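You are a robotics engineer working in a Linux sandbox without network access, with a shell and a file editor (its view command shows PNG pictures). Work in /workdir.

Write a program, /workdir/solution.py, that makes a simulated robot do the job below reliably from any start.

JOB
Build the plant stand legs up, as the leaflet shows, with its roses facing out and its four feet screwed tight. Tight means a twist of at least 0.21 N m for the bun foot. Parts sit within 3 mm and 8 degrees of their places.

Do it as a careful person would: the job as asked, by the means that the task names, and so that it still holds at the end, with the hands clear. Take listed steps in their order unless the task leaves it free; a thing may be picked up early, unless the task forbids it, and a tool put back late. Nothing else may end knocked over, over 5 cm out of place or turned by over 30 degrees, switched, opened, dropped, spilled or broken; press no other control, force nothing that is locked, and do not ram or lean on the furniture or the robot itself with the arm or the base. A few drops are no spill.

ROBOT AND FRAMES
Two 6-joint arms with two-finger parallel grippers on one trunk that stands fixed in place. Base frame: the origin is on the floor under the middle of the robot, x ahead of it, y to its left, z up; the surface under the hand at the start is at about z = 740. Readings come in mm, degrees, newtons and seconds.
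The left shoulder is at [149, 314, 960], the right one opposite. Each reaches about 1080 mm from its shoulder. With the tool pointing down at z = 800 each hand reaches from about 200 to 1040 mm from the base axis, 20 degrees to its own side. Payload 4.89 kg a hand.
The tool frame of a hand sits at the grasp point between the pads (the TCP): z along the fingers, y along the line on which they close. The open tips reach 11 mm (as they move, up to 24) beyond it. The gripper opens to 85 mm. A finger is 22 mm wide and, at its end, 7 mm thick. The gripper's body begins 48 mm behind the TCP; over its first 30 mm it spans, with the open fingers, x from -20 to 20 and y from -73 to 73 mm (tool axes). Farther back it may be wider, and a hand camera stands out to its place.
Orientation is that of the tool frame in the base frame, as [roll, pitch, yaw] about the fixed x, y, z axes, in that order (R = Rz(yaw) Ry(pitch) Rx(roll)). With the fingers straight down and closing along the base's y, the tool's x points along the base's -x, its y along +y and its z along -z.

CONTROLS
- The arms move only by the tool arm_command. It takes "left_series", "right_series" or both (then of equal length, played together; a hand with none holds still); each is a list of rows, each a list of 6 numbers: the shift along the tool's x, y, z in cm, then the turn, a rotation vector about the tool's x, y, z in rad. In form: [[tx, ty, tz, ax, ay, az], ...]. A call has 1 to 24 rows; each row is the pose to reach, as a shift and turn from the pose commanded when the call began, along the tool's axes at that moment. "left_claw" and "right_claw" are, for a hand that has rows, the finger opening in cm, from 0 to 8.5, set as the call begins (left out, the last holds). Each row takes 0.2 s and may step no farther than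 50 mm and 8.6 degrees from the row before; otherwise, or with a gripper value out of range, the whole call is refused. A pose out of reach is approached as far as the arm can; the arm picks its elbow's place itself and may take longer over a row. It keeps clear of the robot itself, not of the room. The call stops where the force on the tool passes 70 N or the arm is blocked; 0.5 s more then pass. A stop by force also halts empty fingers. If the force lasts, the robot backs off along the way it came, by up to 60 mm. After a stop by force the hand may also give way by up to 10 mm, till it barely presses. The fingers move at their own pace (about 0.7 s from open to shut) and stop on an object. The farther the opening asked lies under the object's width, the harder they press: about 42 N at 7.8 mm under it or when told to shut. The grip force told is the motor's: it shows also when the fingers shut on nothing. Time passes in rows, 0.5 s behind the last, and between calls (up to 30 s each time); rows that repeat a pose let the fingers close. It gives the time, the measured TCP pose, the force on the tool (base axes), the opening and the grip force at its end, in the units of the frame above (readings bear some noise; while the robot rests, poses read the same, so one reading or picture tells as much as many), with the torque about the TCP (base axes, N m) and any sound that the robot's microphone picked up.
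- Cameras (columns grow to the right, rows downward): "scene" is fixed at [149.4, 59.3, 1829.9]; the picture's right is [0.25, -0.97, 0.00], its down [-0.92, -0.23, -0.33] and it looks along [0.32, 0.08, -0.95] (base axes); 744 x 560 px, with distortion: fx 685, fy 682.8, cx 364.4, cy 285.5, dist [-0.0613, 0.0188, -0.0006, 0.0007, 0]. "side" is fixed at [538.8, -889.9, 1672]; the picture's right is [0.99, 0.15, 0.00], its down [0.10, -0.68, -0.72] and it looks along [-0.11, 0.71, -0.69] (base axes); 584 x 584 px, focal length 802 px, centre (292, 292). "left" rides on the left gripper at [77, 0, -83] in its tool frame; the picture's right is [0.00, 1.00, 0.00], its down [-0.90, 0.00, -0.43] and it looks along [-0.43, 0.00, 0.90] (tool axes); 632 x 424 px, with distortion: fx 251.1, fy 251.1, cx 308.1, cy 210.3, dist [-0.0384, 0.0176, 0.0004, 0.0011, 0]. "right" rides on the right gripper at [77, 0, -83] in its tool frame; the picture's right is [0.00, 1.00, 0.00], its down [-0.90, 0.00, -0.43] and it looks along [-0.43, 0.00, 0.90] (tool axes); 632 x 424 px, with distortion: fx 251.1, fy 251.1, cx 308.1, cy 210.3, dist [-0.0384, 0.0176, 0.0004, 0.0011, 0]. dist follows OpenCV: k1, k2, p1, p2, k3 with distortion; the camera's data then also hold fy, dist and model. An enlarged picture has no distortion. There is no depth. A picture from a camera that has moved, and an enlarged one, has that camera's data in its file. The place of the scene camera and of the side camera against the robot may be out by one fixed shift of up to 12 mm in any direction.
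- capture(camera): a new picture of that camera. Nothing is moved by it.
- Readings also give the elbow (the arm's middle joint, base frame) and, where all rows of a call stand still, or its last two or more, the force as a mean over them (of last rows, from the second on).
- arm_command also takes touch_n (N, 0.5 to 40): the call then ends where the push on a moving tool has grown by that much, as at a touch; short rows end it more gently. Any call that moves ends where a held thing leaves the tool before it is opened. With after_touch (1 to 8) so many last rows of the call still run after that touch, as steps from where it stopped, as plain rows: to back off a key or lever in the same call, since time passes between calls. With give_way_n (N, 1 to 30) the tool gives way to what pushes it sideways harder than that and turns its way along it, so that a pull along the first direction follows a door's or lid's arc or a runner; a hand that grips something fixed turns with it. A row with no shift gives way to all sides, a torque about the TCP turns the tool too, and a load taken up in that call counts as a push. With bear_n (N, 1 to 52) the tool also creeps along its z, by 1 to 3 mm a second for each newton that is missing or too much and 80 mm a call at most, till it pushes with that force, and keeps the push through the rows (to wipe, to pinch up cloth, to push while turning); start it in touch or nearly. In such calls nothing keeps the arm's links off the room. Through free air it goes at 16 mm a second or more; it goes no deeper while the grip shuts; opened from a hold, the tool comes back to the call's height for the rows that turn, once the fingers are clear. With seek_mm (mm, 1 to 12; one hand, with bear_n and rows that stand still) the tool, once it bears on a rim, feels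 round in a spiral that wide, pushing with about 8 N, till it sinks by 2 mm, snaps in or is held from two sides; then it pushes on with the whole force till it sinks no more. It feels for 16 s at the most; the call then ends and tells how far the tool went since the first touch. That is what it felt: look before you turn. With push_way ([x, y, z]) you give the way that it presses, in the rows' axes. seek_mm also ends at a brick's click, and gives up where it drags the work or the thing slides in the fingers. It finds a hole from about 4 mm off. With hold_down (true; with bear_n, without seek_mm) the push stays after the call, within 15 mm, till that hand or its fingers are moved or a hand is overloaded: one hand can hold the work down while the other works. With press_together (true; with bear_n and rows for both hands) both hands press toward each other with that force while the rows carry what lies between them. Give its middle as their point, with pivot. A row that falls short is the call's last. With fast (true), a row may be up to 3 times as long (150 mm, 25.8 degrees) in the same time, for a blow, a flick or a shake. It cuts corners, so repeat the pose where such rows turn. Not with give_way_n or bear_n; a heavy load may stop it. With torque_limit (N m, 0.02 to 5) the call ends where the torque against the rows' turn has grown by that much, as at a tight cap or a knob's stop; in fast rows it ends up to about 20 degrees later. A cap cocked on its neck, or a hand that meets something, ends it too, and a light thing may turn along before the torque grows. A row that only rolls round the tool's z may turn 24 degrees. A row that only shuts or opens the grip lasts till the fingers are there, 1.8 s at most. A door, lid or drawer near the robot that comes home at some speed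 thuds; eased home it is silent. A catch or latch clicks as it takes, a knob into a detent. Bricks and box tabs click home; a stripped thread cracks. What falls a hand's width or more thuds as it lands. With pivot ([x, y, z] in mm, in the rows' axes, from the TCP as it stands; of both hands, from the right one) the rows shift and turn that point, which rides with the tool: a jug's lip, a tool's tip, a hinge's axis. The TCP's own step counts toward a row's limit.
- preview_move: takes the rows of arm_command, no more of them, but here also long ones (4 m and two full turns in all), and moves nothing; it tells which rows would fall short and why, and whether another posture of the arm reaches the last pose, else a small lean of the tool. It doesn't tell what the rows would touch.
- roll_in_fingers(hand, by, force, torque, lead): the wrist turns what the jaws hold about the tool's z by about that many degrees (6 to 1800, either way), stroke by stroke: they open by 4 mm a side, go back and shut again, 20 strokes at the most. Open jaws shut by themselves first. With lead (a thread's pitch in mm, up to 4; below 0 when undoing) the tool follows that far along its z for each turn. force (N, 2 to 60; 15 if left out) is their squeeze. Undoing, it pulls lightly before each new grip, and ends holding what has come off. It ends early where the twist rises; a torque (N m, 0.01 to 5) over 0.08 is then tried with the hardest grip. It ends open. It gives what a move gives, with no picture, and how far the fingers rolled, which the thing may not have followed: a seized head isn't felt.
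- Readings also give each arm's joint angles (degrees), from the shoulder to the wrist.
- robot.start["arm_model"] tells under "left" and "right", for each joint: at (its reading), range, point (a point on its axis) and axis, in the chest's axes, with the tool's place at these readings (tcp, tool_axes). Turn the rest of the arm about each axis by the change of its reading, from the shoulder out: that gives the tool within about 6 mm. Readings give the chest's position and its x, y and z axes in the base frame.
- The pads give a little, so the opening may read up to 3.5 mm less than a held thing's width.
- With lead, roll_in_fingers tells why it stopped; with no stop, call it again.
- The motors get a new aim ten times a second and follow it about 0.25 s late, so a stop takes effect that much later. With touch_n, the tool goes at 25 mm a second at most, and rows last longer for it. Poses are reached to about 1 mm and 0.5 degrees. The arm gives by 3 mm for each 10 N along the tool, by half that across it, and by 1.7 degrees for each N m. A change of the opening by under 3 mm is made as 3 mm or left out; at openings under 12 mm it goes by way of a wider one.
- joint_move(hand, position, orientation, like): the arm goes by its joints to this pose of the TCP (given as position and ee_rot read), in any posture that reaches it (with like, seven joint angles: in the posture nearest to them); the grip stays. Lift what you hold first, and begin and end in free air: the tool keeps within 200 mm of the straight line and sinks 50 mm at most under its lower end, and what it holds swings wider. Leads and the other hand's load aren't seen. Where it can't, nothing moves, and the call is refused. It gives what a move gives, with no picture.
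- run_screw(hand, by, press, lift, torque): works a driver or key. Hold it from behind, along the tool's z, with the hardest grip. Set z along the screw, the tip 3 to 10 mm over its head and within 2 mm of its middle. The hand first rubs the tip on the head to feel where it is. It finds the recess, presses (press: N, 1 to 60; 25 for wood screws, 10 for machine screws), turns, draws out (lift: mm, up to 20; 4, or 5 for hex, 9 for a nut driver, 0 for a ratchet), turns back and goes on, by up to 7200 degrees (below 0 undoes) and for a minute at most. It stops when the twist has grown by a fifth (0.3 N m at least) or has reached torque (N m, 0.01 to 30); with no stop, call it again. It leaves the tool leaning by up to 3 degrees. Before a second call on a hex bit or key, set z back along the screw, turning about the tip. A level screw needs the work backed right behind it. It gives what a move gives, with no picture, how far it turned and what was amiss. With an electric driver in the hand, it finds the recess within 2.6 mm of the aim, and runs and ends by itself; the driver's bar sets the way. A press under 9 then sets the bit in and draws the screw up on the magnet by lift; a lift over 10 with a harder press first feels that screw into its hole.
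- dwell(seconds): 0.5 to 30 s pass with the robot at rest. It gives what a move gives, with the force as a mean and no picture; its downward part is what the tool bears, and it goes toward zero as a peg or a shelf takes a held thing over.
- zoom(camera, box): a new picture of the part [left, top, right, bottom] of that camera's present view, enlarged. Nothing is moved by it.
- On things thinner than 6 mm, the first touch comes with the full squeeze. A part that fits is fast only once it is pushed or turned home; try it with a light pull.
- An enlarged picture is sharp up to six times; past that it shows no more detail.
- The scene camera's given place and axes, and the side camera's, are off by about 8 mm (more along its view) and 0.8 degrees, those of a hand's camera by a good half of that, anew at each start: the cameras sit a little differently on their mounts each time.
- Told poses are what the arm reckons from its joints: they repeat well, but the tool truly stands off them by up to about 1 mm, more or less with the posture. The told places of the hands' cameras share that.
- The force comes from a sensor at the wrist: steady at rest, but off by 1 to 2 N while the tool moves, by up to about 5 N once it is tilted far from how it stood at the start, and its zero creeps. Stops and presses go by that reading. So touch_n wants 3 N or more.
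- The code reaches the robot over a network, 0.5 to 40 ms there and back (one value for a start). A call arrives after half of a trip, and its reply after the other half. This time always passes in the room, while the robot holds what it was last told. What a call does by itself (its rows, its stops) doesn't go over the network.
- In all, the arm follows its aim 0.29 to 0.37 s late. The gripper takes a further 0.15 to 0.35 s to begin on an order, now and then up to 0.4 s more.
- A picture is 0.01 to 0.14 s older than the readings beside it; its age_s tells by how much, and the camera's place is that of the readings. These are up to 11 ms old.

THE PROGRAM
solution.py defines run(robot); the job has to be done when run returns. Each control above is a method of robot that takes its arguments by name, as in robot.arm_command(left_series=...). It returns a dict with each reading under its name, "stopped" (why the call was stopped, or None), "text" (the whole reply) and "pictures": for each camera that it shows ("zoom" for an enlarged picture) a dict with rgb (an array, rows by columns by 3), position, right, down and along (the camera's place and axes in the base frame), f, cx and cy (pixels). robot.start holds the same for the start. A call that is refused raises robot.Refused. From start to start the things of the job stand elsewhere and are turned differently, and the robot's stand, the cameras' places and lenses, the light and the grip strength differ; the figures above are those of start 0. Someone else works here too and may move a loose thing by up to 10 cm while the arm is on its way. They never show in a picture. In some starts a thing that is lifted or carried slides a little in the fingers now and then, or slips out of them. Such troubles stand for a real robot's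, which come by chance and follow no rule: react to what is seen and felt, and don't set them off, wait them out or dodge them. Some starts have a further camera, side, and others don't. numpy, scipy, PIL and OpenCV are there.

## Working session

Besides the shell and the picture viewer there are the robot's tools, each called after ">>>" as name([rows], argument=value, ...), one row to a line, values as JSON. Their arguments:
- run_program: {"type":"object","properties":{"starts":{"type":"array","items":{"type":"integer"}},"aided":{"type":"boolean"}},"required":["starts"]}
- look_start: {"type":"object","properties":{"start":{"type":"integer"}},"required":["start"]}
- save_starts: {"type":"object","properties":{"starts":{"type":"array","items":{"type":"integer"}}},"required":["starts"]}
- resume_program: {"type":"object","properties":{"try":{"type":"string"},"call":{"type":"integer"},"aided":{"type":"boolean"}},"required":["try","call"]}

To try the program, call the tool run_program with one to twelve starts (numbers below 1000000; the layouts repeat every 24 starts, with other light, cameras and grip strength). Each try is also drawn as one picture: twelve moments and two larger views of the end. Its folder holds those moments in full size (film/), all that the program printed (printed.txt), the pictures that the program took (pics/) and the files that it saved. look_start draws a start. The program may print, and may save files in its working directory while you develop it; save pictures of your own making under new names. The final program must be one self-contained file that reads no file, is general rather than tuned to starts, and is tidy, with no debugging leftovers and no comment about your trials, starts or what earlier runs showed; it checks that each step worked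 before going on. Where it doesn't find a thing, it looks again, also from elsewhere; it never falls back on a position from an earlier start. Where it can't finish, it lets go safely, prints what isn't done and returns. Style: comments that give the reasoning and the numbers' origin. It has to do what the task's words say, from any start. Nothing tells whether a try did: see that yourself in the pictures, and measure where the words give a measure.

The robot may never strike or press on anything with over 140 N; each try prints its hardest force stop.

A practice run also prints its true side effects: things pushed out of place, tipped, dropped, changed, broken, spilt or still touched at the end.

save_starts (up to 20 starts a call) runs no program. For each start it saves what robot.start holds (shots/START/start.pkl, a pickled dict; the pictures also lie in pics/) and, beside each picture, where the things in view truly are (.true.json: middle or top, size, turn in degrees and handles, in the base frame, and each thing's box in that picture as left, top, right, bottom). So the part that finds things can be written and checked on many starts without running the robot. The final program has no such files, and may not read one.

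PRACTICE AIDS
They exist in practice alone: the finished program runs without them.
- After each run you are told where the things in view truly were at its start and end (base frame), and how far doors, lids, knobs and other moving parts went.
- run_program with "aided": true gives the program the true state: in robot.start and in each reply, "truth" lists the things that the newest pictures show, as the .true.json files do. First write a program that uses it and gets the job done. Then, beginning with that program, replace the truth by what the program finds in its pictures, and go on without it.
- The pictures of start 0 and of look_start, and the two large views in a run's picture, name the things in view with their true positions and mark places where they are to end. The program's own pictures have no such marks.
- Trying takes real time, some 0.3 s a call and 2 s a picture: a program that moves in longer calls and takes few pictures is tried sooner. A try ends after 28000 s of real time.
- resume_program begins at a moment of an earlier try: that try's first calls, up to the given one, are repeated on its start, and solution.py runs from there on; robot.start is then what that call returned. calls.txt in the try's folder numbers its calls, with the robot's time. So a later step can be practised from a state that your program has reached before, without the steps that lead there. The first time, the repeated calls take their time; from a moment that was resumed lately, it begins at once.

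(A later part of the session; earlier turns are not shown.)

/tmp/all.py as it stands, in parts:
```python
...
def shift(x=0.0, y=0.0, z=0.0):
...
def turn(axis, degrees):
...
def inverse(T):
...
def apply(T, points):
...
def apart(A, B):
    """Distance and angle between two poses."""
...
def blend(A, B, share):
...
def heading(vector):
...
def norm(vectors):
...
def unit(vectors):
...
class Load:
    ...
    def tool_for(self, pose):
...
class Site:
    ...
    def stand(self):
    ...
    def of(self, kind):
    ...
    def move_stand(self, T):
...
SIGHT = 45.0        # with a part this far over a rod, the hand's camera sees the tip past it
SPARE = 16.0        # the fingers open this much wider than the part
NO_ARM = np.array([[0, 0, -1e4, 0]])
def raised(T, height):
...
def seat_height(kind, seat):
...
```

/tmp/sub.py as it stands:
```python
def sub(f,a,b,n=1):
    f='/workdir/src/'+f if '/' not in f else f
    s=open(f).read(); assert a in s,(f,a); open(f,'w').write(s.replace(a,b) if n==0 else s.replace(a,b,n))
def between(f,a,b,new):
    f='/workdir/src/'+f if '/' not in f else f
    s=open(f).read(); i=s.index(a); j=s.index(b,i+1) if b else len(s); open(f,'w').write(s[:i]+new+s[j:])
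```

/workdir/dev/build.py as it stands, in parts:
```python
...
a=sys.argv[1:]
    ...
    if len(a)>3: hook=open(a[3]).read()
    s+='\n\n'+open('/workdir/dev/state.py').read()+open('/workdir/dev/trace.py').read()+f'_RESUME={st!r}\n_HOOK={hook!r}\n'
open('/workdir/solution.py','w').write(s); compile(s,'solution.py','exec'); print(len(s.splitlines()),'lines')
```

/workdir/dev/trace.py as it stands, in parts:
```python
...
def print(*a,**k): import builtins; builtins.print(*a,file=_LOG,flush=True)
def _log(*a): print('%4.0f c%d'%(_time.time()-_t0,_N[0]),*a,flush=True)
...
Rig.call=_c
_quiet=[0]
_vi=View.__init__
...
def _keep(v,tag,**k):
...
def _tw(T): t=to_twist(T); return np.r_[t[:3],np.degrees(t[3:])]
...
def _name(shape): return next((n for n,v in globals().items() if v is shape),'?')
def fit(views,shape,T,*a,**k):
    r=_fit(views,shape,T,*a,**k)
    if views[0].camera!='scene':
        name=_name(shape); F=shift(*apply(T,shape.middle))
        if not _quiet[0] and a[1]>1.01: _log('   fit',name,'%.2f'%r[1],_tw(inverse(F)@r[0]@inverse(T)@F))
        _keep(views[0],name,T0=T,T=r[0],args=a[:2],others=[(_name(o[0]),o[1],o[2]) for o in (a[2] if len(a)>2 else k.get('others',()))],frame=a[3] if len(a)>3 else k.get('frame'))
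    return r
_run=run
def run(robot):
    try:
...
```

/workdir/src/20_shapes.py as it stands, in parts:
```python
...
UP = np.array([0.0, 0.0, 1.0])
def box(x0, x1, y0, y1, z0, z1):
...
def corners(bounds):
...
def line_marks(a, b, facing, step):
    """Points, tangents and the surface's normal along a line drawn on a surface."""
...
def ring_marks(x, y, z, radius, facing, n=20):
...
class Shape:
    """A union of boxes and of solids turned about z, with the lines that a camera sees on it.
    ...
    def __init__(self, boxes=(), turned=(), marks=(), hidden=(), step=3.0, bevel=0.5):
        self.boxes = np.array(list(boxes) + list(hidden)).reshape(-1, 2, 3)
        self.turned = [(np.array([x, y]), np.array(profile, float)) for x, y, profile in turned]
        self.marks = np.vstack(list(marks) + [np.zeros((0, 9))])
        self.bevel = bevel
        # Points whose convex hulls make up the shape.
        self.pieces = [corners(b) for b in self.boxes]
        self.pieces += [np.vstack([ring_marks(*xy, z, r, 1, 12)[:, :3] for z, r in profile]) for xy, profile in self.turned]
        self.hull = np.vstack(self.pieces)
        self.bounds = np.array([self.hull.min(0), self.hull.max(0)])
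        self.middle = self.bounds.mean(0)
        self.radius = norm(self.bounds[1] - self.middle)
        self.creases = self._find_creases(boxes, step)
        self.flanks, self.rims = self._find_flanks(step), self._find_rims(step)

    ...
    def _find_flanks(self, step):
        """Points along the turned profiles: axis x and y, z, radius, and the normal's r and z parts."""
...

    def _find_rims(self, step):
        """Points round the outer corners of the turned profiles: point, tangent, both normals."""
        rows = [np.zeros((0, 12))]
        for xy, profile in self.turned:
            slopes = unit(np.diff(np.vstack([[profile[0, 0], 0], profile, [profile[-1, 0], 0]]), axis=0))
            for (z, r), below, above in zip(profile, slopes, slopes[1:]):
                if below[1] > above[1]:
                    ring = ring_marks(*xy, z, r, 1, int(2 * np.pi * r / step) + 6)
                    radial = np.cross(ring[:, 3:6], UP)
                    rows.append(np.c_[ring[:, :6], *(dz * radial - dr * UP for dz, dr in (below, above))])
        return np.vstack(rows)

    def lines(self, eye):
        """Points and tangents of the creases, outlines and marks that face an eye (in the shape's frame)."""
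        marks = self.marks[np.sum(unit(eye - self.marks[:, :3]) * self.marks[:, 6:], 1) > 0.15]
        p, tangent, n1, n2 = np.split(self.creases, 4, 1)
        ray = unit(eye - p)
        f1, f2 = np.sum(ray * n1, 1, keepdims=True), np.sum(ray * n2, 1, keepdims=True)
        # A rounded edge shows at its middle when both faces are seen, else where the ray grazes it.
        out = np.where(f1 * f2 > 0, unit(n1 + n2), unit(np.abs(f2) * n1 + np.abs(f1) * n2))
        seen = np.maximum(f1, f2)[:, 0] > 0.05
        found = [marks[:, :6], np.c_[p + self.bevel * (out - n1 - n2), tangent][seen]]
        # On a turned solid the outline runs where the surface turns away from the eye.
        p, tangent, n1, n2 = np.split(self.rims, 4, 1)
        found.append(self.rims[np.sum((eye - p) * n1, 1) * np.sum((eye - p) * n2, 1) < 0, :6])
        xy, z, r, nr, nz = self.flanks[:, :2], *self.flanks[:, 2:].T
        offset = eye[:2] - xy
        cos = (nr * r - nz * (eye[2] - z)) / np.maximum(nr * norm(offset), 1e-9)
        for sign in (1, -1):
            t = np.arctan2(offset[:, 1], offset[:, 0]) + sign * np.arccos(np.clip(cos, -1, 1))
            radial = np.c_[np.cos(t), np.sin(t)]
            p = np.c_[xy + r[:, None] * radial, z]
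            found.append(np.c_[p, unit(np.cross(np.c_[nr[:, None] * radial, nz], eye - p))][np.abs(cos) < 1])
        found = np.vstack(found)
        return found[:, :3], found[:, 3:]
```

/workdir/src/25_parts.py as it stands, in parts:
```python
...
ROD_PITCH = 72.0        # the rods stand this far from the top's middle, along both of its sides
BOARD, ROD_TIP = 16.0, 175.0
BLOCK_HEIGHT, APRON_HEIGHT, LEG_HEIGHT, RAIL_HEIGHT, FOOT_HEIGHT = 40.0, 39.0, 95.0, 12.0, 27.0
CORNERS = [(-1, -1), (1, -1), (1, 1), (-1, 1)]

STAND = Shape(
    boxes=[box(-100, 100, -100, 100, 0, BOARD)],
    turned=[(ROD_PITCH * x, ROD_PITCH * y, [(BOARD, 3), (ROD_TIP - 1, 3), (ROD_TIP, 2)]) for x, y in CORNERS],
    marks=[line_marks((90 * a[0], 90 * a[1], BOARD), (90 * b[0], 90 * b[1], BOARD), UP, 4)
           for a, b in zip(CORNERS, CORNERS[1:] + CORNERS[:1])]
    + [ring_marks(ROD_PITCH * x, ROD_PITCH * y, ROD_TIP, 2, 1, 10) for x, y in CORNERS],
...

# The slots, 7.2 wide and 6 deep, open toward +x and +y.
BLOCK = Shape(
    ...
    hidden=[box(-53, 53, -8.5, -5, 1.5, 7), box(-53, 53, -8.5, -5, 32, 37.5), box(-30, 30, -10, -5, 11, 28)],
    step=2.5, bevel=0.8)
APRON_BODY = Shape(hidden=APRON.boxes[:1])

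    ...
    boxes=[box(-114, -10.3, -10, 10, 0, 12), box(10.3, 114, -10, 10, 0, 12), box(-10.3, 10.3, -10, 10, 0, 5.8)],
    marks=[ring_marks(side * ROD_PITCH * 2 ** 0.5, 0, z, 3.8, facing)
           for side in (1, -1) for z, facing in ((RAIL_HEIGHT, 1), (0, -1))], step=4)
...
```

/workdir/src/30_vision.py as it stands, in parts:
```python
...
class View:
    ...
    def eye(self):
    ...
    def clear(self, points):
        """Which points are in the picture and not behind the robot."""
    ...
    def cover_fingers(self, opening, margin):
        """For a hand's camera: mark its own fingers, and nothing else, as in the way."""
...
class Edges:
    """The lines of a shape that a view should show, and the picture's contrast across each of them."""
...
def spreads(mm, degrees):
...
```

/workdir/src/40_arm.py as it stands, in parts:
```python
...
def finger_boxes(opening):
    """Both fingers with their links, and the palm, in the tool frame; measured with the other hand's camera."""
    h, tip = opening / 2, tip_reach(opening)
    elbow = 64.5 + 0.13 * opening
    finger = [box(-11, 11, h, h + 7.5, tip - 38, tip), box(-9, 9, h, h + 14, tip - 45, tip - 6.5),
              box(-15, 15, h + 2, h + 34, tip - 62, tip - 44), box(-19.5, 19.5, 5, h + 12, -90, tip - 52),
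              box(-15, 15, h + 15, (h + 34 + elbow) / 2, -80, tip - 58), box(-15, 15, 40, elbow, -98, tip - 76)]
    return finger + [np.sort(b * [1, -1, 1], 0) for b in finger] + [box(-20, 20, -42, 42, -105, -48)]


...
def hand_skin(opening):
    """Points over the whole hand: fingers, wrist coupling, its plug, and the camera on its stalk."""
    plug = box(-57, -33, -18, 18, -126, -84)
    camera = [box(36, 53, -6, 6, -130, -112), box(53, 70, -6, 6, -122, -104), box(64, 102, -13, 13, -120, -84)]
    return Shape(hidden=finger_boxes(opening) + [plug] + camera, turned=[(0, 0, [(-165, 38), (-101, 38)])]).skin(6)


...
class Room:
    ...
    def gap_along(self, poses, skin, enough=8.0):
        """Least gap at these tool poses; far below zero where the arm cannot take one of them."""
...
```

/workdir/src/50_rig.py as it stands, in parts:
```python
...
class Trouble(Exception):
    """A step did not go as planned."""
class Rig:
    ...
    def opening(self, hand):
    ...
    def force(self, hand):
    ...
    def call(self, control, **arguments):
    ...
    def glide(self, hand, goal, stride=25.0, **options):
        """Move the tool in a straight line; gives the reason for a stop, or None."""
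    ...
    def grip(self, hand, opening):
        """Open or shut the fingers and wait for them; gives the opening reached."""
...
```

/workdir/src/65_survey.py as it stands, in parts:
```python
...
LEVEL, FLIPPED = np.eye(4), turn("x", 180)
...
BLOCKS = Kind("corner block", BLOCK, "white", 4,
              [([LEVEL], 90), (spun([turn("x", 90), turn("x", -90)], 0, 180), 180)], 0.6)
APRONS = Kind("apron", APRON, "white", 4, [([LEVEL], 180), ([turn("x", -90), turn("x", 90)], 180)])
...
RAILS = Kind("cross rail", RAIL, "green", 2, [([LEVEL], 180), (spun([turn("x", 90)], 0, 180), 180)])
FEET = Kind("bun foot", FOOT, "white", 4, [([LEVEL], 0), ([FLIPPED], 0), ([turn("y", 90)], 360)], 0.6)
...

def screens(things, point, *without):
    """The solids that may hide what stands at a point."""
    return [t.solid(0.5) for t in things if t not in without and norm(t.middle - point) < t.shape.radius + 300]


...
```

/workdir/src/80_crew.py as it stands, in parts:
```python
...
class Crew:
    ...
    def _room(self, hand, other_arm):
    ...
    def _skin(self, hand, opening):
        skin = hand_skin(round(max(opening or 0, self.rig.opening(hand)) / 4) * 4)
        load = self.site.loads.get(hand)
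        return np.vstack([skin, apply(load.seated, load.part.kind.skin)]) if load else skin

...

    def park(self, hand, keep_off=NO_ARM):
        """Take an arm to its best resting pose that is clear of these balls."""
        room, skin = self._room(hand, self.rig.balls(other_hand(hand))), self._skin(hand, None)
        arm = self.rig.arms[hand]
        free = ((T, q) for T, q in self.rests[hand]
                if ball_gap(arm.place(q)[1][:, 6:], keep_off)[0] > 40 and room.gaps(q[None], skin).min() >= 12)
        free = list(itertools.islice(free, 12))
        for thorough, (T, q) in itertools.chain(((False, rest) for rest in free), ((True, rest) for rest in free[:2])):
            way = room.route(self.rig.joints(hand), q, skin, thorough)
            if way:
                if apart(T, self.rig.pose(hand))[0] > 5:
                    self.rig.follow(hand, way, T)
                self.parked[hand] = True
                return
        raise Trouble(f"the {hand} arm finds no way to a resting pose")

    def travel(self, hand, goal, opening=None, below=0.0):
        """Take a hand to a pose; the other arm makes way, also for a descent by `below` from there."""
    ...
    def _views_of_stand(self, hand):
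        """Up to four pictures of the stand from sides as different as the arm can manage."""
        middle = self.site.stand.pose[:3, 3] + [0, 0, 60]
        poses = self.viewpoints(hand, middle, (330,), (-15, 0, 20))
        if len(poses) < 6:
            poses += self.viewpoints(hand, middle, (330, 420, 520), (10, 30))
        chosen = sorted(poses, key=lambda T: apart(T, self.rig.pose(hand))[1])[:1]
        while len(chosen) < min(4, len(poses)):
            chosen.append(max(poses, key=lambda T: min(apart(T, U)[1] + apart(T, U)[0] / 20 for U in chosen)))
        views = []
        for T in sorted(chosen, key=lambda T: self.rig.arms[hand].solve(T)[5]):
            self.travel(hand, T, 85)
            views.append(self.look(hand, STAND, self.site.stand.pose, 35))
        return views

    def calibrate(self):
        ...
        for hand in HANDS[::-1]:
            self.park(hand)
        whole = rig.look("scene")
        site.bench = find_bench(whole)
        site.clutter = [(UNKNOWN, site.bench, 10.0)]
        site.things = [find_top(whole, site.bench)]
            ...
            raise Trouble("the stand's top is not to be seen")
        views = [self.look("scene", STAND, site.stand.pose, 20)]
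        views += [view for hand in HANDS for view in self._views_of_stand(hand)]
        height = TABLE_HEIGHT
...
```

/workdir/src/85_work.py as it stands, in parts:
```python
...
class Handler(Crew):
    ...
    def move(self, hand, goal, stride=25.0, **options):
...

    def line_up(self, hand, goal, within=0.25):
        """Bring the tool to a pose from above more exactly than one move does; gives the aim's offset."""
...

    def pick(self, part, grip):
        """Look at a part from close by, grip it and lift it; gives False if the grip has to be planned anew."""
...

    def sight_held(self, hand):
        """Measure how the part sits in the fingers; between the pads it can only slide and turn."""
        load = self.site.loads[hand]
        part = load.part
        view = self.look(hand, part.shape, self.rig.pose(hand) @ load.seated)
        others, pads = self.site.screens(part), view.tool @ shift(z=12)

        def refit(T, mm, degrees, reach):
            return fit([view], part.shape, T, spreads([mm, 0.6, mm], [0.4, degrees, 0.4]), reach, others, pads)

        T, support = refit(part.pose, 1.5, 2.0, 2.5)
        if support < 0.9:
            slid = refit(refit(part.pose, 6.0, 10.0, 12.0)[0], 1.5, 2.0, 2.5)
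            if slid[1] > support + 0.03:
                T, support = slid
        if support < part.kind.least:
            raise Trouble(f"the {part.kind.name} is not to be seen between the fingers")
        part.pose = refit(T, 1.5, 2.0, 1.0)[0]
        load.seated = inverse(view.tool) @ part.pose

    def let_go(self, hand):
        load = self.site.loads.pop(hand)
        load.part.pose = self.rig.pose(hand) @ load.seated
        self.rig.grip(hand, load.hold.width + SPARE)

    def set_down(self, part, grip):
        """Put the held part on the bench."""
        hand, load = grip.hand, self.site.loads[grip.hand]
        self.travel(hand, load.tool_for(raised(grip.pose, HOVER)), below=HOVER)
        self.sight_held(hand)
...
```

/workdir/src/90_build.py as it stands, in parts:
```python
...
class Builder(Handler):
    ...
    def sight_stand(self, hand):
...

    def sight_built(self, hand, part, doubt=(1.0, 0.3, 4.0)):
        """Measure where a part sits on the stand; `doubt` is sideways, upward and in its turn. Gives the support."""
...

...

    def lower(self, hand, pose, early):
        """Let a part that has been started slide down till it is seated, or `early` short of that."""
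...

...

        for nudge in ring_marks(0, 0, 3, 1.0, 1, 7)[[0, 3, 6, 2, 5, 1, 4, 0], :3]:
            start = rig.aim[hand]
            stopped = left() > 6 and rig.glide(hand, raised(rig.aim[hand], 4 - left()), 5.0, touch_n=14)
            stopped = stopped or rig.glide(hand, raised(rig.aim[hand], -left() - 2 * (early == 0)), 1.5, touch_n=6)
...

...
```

View /workdir/pics/m.png

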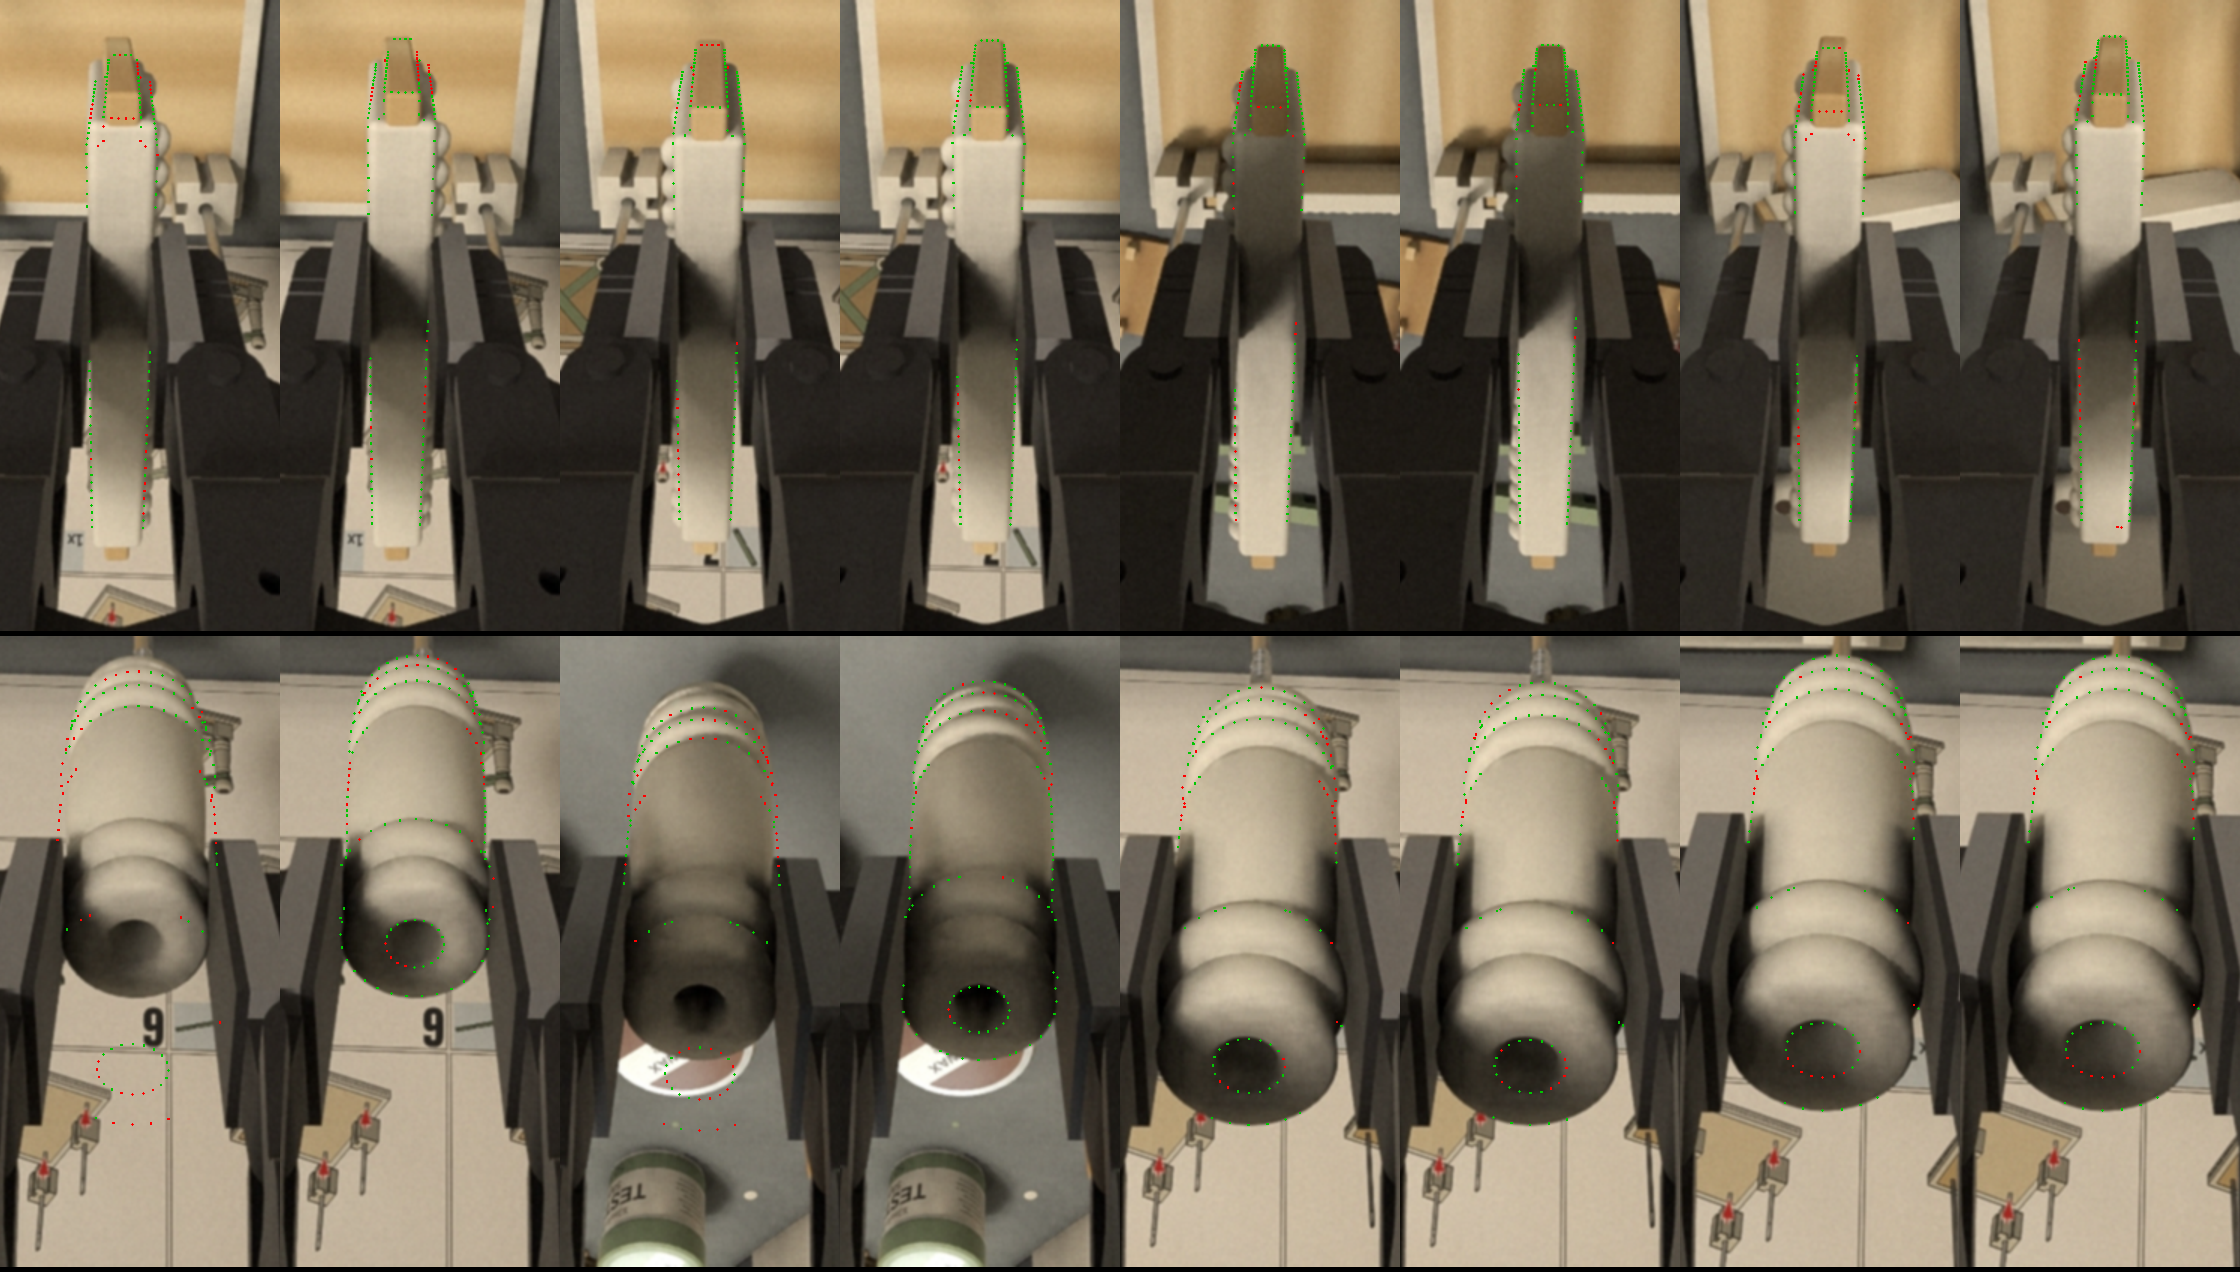

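```bash
cd /workdir; python3 - <<'EOF'
import sys; sys.path.insert(0,'/tmp')
from sub import *
# palm: mask vs collision
sub('40_arm.py','''    return finger + [np.sort(b * [1, -1, 1], 0) for b in finger] + [box(-20, 20, -42, 42, -105, -48)]
''','''    return finger + [np.sort(b * [1, -1, 1], 0) for b in finger] + [box(-20, 20, -42, 42, -105, -56), box(-3, 3, -42, 42, -56, -48)]
''')
sub('40_arm.py','''    plug = box(-57, -33, -18, 18, -126, -84)
''','''    palm, plug = box(-20, 20, -42, 42, -56, -48), box(-57, -33, -18, 18, -126, -84)
''')
sub('40_arm.py','finger_boxes(opening) + [plug] + camera','finger_boxes(opening) + [palm, plug] + camera')
# grooves of turned parts
between('20_shapes.py','    def _find_rims','    def lines','''    def _find_rims(self, step, sign):
        """Points round the outer (sign 1) or inner (-1) corners of the turned profiles: point, tangent, both normals."""
        rows = [np.zeros((0, 12))]
        for xy, profile in self.turned:
            slopes = unit(np.diff(np.vstack([[profile[0, 0], 0], profile, [profile[-1, 0], 0]]), axis=0))
            for (z, r), below, above in zip(profile, slopes, slopes[1:]):
                if sign * (below[1] - above[1]) > 0:
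                    ring = ring_marks(*xy, z, r, 1, int(2 * np.pi * r / step) + 6)
                    radial = np.cross(ring[:, 3:6], UP)
                    rows.append(np.c_[ring[:, :6], *(dz * radial - dr * UP for dz, dr in (below, above))])
        return np.vstack(rows)

''')
sub('20_shapes.py','self.flanks, self.rims = self._find_flanks(step), self._find_rims(step)','self.flanks, self.rims, self.grooves = self._find_flanks(step), self._find_rims(step, 1), self._find_rims(step, -1)')
sub('20_shapes.py','''        xy, z, r, nr, nz = self.flanks''','''        p, tangent, n1, n2 = np.split(self.grooves, 4, 1)
        found.append(self.grooves[np.minimum(np.sum((eye - p) * n1, 1), np.sum((eye - p) * n2, 1)) > 0, :6])
        xy, z, r, nr, nz = self.flanks''')
sub('25_parts.py','''    step=2.5, bevel=0.8)
APRON_BODY''','''    marks=[line_marks((x, -2.5, z), (x, 2.5, z), facing * UP, 1) for x in (-54.5, 54.5) for z, facing in ((APRON_HEIGHT, 1), (0, -1))],
    step=2.5, bevel=0.8)
APRON_BODY''')
sub('25_parts.py','''# The slots, 7.2''','''ROD = Shape(turned=[(0, 0, [(-60, 3), (-1, 3), (0, 2)])], marks=[ring_marks(0, 0, 0, 2, 1, 12)], step=2)

# The slots, 7.2''')
sub('65_survey.py','''def screens(things, point''','''def refit_held(views, shape, T, others, mm, degrees, reach):
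    """Fit a part that sits between the pads, where it can only slide and turn; gives the proof and the pose."""
    pads = views[0].tool @ shift(z=12)
    T = fit(views, shape, T, spreads([mm, 0.6, mm], [0.4, degrees, 0.4]), reach, others, pads)[0]
    return Edges(views[0], shape, T, 1.2, others).proof(pads, [0, 2, 4]), T


def find_held(view, shape, T, others):
    """Look for a part in the fingers at pose T and wherever it may have slid or tipped to."""
    pads = view.tool @ shift(z=12)
    proof, same = refit_held([view], shape, T, others, 1.0, 1.0, 2.5)
    starts = [shift(z=-drop) @ pads @ turn("y", tip) @ inverse(pads) @ T for drop in range(-8, 29, 4) for tip in (-14, -7, 0, 7, 14)]
    moved = max((refit_held([view], shape, U, others, 2.0, 4.0, 3.5) for U in starts), key=lambda found: found[0])
    # The best of fifty starts gains a little by chance alone.
    return moved if moved[0] > proof + 0.06 else (proof, same)


def screens(things, point''')
between('80_crew.py','        load = self.site.loads.get(hand)','    def park','''        if hand in self.site.loads:
            # Leave room for the part to slide down in the fingers on the way.
            load = self.site.loads[hand]
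            points = apply(load.seated, load.part.kind.skin)
            skin = np.vstack([skin, points, points - 15 * self.rig.pose(hand)[2, :3]])
        return skin

    def look(self, camera, T=None, bounds=None, border=8.0):
        """A new picture: the whole view, or enlarged round a box at pose T."""
        for hand, load in self.site.loads.items():
            load.part.pose = self.rig.pose(hand) @ load.seated
        return self.rig.look(camera, None if T is None else apply(T, corners(bounds + [[-border], [border]])))

''')
sub('80_crew.py','self.look(hand, STAND, self.site.stand.pose, 35)','self.look(hand, self.site.stand.pose, STAND.bounds, 35)')
sub('80_crew.py','self.look("scene", STAND, site.stand.pose, 20)','self.look("scene", site.stand.pose, STAND.bounds, 20)')
between('85_work.py','    def sight_held','    def let_go','''    def sight_held(self, hand):
        """Measure how the part sits in the fingers; gives how far it has slid and tipped since the last look."""
        rig, load = self.rig, self.site.loads[hand]
        part, shape, tool = load.part, load.part.shape, rig.pose(hand)
        before = tool @ load.seated

        def picture(bounds, border):
            view = self.look(hand, tool @ load.seated, bounds, border)
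            view.cover_fingers(rig.opening(hand), 0.3)
            return view

        views = [picture(shape.bounds, 14)]
        others = self.site.screens(part)
        proof, T = find_held(views[0], shape, before, others)
        if proof < 0.45:
            raise Trouble(f"the {part.kind.name} is not to be seen between the fingers")
        load.seated = inverse(tool) @ T
        if part.kind in (APRONS, RAILS):
            # A long part fills the picture, so its two ends get enlarged ones of their own.
            for end in (0, 1):
                bounds = shape.bounds.copy()
                bounds[1 - end, 0] = 0.8 * bounds[end, 0]
                if views[0].clear(apply(T, corners(bounds))).any():
                    views.append(picture(bounds, 3))
        part.pose = refit_held(views[1:] or views, shape, T, others, 1.5, 1.5, 1.5)[1]
        load.seated = inverse(tool) @ part.pose
        return norm(part.middle - apply(before, shape.middle)), apart(before, part.pose)[1]

''')
between('85_work.py','    def line_up','    def pick','''    def line_up(self, hand, goal):
        """Come down to a pose more exactly than one move does; gives the aim's offset, or None after a touch."""
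        offset = np.eye(4)
        for attempt in range(4):
            if attempt:
                # The joints stick by up to a millimetre, so a small correction needs a fresh run-up.
                self.move(hand, raised(goal, 7) @ offset)
            if self.rig.glide(hand, goal @ offset, 5.0, touch_n=6):
                return None
            miss = inverse(self.rig.pose(hand)) @ goal
            sideways = norm((goal[:3, 3] - self.rig.pose(hand)[:3, 3])[:2])
            if sideways + apart(LEVEL, miss)[1] < 0.4:
                break
            offset = offset @ blend(LEVEL, miss, 0.8)
        return offset

''')
between('90_build.py','    def sight_built','    def lower','''    def sight_built(self, hand, part, freedom, reach):
        """Measure where a part sits on the stand; gives whether it was found."""
        site = self.site
        view = self.look(hand, part.pose, part.shape.bounds)
        T, support = fit([view], part.shape, part.pose, freedom, reach, site.screens(part))
        if support > part.kind.least:
            part.pose, part.place = T, inverse(site.stand.pose) @ T
        return support > part.kind.least

    def sight_tip(self, hand, corner):
        """Where the tip of the rod at this corner of the stand is."""
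        T = self.site.stand.pose @ shift(*corner[:2], ROD_TIP)
        view = self.look(hand, T, box(-3, 3, -3, 3, -25, 0))
        seen, support = fit([view], ROD, T, spreads([1.5, 1.5, 0.1], [0.05] * 3), 2.5, self.site.screens(self.site.stand))
        return (seen if support > 0.5 else T)[:3, 3]

    def blocks_at(self, seat):
        """The two blocks that take an apron at this seat."""
        ends = apply(seat, [[-ROD_PITCH, 0, 0], [ROD_PITCH, 0, 0]])
        return [min(self.site.of(BLOCKS), key=lambda b: norm(b.seat[:3, 3] - end)) for end in ends]

    def sight_seat(self, hand, kind, seat):
        """The pose that a part takes at a seat, measured on the very rods or slots that it goes onto."""
        T = self.site.stand.pose @ seat
        if kind is APRONS:
            blocks = self.blocks_at(seat)
            for block in blocks:
                self.sight_built(hand, block, spreads([1, 1, 0.2], [0.1, 0.1, 4]), 3)
            # The tongues reach into the slots from 16 to 12 mm off the rods.
            ends = [apply(block.pose, slot) for block, slot in zip(blocks, ([14, 0, 0], [0, 14, 0]))]
        else:
            holes = [[side * RAIL_HOLE, 0, 0] for side in (-1, 1)] if kind is RAILS else [[0, 0, 0]]
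            ends = [self.sight_tip(hand, corner) for corner in apply(seat, holes)]
        twist = heading(ends[1] - ends[0]) - heading(T[:3, 0]) if len(ends) > 1 else 0
        return shift(*np.mean(ends, 0)[:2], T[2, 3]) @ turn("z", twist) @ shift(*-T[:3, 3]) @ T

    def take_aim(self, hand, seat, spin, high):
        """Measure the held part and its seat from the same place, so that the camera's errors cancel."""
        site, load = self.site, self.site.loads[hand]
        hover = load.tool_for(raised(site.stand.pose @ seat @ spin, high))
        # From right above, the part hides what it goes onto; stand a little to one side, toward the middle if possible.
        aside = sorted((hover @ shift(y=y) for y in (-40, 40)), key=lambda T: norm(T[:2, 3] - site.stand.pose[:2, 3]))
        room, skin = self._room(hand, NO_ARM), self._skin(hand, None)
        self.travel(hand, next((T for T in aside if room.gap_along([T], skin) > 0), hover), below=high)
        self.sight_held(hand)
        self.sight_stand(hand)
        return self.sight_seat(hand, load.part.kind, seat) @ spin

    def release_height(self, hand, pose, high):
        """How far above its seat a part has to be let go, as it now sits in the fingers, for the hand to stay clear."""
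        load = self.site.loads[hand]
        room, tool = self._room(hand, NO_ARM), load.tool_for(pose)
        for early in np.arange(0, 22, 3.5) if load.part.kind in (BLOCKS, APRONS) else (0,):
            way = [raised(tool, h) for h in np.linspace(early, high, 9)]
            if min(room.gap_along(way, hand_skin(load.hold.width + spare)) for spare in (0, SPARE)) > (1.5 if 0 < early < 14 else -1):
                return early
        raise Trouble(f"the {load.part.kind.name} sits too badly in the fingers")

    def start_on(self, hand, pose, mouth, feel):
        """Bring a part down past the rods' tips or the slots' rims; gives whether it went in."""
        rig, load = self.rig, self.site.loads[hand]
        tool, kind = load.tool_for(pose), load.part.kind
        self.move(hand, raised(tool, rig.pose(hand)[2, 3] - tool[2, 3]))
        if kind is APRONS and rig.glide(hand, raised(tool, mouth + 35), 20.0):
            return False
        offset = self.line_up(hand, raised(tool, mouth + 5))
        if offset is None:
            return False
        stopped = rig.glide(hand, raised(tool, mouth - 8) @ offset, 1.5, touch_n=5)
        left = rig.pose(hand)[2, 3] - tool[2, 3] - mouth
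        print("   mouth", feel, bool(stopped), round(left, 1), rig.force(hand))
        if left > -4 and feel:
            reply = rig.call("arm_command", **{hand + "_series": [[0] * 6] * 2}, bear_n=12, seek_mm=3,
                             push_way=(-rig.pose(hand)[2, :3]).tolist())
            rig.aim[hand] = rig.pose(hand)
            left = rig.pose(hand)[2, 3] - tool[2, 3] - mouth
            print("   seek", round(left, 1), [l for l in reply["text"].split("\\n") if "since" in l])
        # A long part that catches at its far end tips in the fingers before the force tells.
        return left < -4 and (kind not in (APRONS, RAILS) or self.sight_held(hand)[1] < 2)

    def put_on(self, part, grip, seat):
        """Thread the held part onto its rods, or into its slots, and let it down to its seat."""
        rig, site, hand, kind = self.rig, self.site, grip.hand, part.kind
        spin = inverse(site.stand.pose @ seat) @ grip.pose
        high = ROD_TIP + SIGHT - seat_height(kind, seat)
        mouth = BLOCK_HEIGHT if kind is APRONS else high - SIGHT
        for attempt in range(4):
            pose = self.take_aim(hand, seat, spin, high)
            early = self.release_height(hand, pose, high)
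            if self.start_on(hand, pose, mouth, attempt > 0 and kind is not APRONS):
                break
            self.move(hand, raised(rig.aim[hand], pose[2, 3] + high - (rig.pose(hand) @ site.loads[hand].seated)[2, 3]), 18.0)
        else:
            raise Trouble(f"the {kind.name} doesn't go on")
        if kind is not FEET:
            self.lower(hand, pose, early)
        else:
            rig.glide(hand, raised(rig.aim[hand], -16), 1.5, touch_n=5)
            for _ in range(6):
                reply = rig.call("roll_in_fingers", hand=hand, by=1800, force=20, torque=0.3, lead=1.0)
                print(reply["text"][:600])
                rig.aim[hand] = rig.pose(hand)
                if reply["stopped"]:
                    break
        self.let_go(hand)
        part.seat = part.place = seat
        site.move_stand(site.stand.pose)
        self.move(hand, raised(rig.aim[hand], high - early - 30), 18.0)
        self.sight_stand(hand)
        self.sight_built(hand, part, spreads([1, 1, 4], [0.2, 0.2, 4]), 10)

''')
sub('25_parts.py','side * ROD_PITCH * 2 ** 0.5','side * RAIL_HOLE')
sub('25_parts.py','CORNERS = [','RAIL_HOLE = ROD_PITCH * 2 ** 0.5\nCORNERS = [')
sub('90_build.py','''            start = rig.aim[hand]
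''','')
sub('/workdir/dev/trace.py',"if not _quiet[0] and a[1]>1.01: _log(","if not _quiet[0] and _quiet[-1]==0: _log(")
sub('/workdir/dev/trace.py',"        _keep(views[0],name,","        if _quiet[-1]==0: _keep(views[0],name,")
sub('/workdir/dev/trace.py',"_quiet=[0]","_quiet=[0,0]")
sub('/workdir/dev/trace.py',"_run=run\n","""_fh=find_held
def find_held(view,shape,T,others):
    _quiet[1]=1
    try: r=_fh(view,shape,T,others)
    finally: _quiet[1]=0
    pads=view.tool@shift(z=12); _log('   held %.2f'%r[0],_tw(inverse(pads)@r[1]@inverse(T)@pads)[[0,1,2,4]])
    _keep(view,_name(shape)+'.h',T0=T,T=r[1],others=[(_name(o[0]),o[1],o[2]) for o in others])
    return r
_run=run
""")
sub('/workdir/dev/trace.py',"if _quiet[-1]==0: _keep(views[0],name,","for v in views*(_quiet[-1]==0): _keep(v,name,")
EOF
python3 dev/build.py t 016 170
```

```text
/workdir/runs/016_start5/state0170.pkl
2272 lines
```

>>> resume_program(try="016_start5", call=170)

```text
start 5: the program ran to its end; ended at 413 s after 133 calls; force stops 0; side effects: none; picture: runs/018_start5/film.png
truly, at the start (base frame, mm): stand top middle [702.0, 240.0, 828.0], turned -88.0 degrees; corner block middle [503.0, 253.0, 760.0], turned -82.0 degrees; rose apron middle [491.0, 37.0, 760.0], turned 80.0 degrees; turned leg middle [705.0, 380.0, 787.0], turned -171.0 degrees; corner block middle [624.0, 451.0, 760.0], turned 17.0 degrees; rose apron middle [640.0, 60.0, 766.0], turned -100.0 degrees; turned leg middle [517.0, 475.0, 787.0], turned -51.0 degrees; corner block middle [562.0, 390.0, 760.0], turned 32.0 degrees; rose apron middle [708.0, 48.0, 766.0], turned -100.0 degrees; turned leg middle [714.0, 475.0, 796.0], turned 165.0 degrees; corner block middle [505.0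, 323.0, 760.0], turned -73.0 degrees; rose apron middle [777.0, 35.0, 766.0], turned -100.0 degrees; turned leg middle [881.0, 521.0, 787.0], turned -90.0 degrees; cross rail middle [727.0, -68.0, 746.0], turned 4.0 degrees; cross rail middle [729.0, -152.0, 746.0], turned -9.0 degrees; bun foot middle [744.0, 595.0, 753.0], turned 155.0 degrees
truly, at the end (base frame, mm): stand top middle [702.0, 240.0, 828.0], turned -88.0 degrees; corner block middle [628.0, 309.0, 776.0], turned -90.0 degrees; rose apron middle [700.0, 313.0, 776.0], turned -178.0 degrees; turned leg middle [705.0, 380.0, 787.0], turned -171.0 degrees; corner block middle [632.0, 165.0, 776.0], turned 2.0 degrees; rose apron middle [704.0, 166.0, 776.0], turned 2.0 degrees; turned leg middle [517.0, 475.0, 787.0], turned -51.0 degrees; corner block middle [776.0, 171.0, 776.0], turned 93.0 degrees; rose apron middle [594.0, 413.0, 760.0], turned 20.0 degrees; turned leg middle [714.0, 475.0, 796.0], turned 165.0 degrees; corner block middle [772.0, 314.0, 776.0], turned -177.0 degrees; rose apron middle [777.0, 35.0, 766.0], turned -100.0 degrees; turned leg middle [881.0, 521.0, 787.0], turned -90.0 degrees; cross rail middle [727.0, -68.0, 746.0], turned 4.0 degrees; cross rail middle [729.0, -152.0, 746.0], turned -9.0 degrees; bun foot middle [744.0, 595.0, 753.0], turned 155.0 degrees
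```

```bash
cd /workdir; cat runs/018*/log.txt | cut -c1-170
```

```text
   1 c170 PICK apron [489.  37. 761.] left lean 0 cost 0.4
   4 c172    fit APRON 0.46 [ 2.1 -0.3  0.1 -0.1  0.   0.6]
   4 c172 TROUBLE the apron is no longer where it was
the apron is no longer where it was
  14 c182 survey missing {} clutter 4
  16 c182 PICK apron [489.  37. 761.] left lean 0 cost 0.4
  21 c184    fit APRON 0.63 [ 1.1 -0.5  0.1 -0.   0.  -0.3]
  39 c193    held 0.93 [ 2.8 -0.1  1.7  0.3]
  42 c195    fit APRON 0.92 [ 0.2 -0.5 -0.  -1.1  0.  -0.2]
  43 c196    fit STAND 0.81 [-0.2 -0.2  0.  -0.  -0.   0.1]
  43 c197    fit BLOCK 0.99 [ 0.4 -0.2 -0.  -0.  -0.   0.3]
  44 c198    fit BLOCK 1.00 [-0.2 -0.1  0.1  0.  -0.  -0.1]
   mouth False False -7.8 [ 0.   0.1 -0.2]
  59 c209    held 0.65 [0.2 0.4 0.1 0. ]
  63 c211    fit APRON 0.85 [-0.  -0.1  0.  -0.1  0.1  0. ]
   down False -0.1 [ 0.  -0.4  0. ]
  68 c217    fit STAND 0.69 [-0.3  0.1  0.1 -0.  -0.   0. ]
  69 c218    fit APRON 0.98 [ 1.2 -0.3 -2.7  0.  -0.  -0.4]
  70 c218 PICK apron [637.  59. 767.] left lean 0 cost 0.4
  74 c220    fit APRON 0.56 [ 0.5  0.4  0.1 -0.1  0.  -0.9]
  86 c229    held 0.93 [ 1.1 -0.1  0.3 -0.1]
  88 c231    fit APRON 0.87 [-0.3 -0.2  0.3  0.3  0.1  0. ]
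  89 c232    fit STAND 0.82 [ 0.5  0.  -0.  -0.  -0.  -0.1]
  89 c233    fit BLOCK 0.99 [ 0.  -0.4  0.   0.  -0.   0. ]
  90 c234    fit BLOCK 0.95 [ 0.2 -0.2  0.   0.  -0.  -0.3]
   mouth False False -8.2 [ 0.   0.4 -0.3]
 102 c245    held 0.54 [ 3.2  1.  -8.5  2.5]
 104 c247    fit APRON 0.82 [-0.5 -0.   0.9  0.1 -1.3  0. ]
   down False 0.4 [-0.4  0.5  0.3]
 110 c253    fit STAND 0.76 [ 0.   0.4  0.  -0.  -0.   0.1]
 111 c254    fit APRON 0.91 [ 0.8 -0.8 -3.8  0.  -0.   0.1]
 111 c254 PICK apron [706.  47. 767.] left lean 0 cost 0.4
 114 c256    fit APRON 0.70 [ 0.6  1.   0.1 -0.1  0.  -0.2]
 123 c264    held 0.88 [-0.2 -1.  -0.2 -0.3]
 125 c266    fit APRON 0.90 [ 0.4 -0.3 -0.2 -0.  -0.5 -0. ]
 126 c267    fit STAND 0.69 [-0.1  0.2  0.   0.   0.  -0.1]
 126 c268    fit BLOCK 0.97 [-0.1 -0.7  0.   0.   0.  -1. ]
 127 c269    fit BLOCK 0.96 [-0.  -1.4  0.1  0.   0.  -0.7]
   mouth False False -8.4 [-0.2  0.3 -0.1]
 139 c278    held 0.29 [-0.  -0.1 -8.  -7. ]
 139 c278 TROUBLE the apron is not to be seen between the fingers
the apron is not to be seen between the fingers
 156 c291 survey missing {} clutter 4
 156 c291 set down at [592. 415. 741.]
 163 c293    held 0.92 [1.2 0.4 1.4 3.1]
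 165 c295    fit APRON 0.84 [-0.2  0.5  0.4 -0.5  0.   0.3]
 172 c301 PICK apron [593. 413. 761.] left lean 0 cost 0.0
 174 c303    fit APRON 0.42 [-0.3 -1.6 -0.   0.  -0.   1.1]
 174 c303 TROUBLE the apron is no longer where it was
the apron is no longer where it was
Traceback (most recent call last):
  File "solution.py", line 2267, in run
    b.build()
    ~~~~~~~^^
  File "solution.py", line 2145, in build
    self.advance(*step)
    ~~~~~~~~~~~~^^^^^^^
  File "solution.py", line 2226, in g
    r=f(self,*a,**k)
  File "solution.py", line 2123, in advance
    if self.pick(part, pick):
       ~~~~~~~~~^^^^^^^^^^^^
  File "solution.py", line 2226, in g
    r=f(self,*a,**k)
  File "solution.py", line 1885, in pick
    raise Trouble(f"the {part.kind.name} is no longer where it was")
<run_path>.Trouble: the apron is no longer where it was

 174 c303 end cpu 20
```

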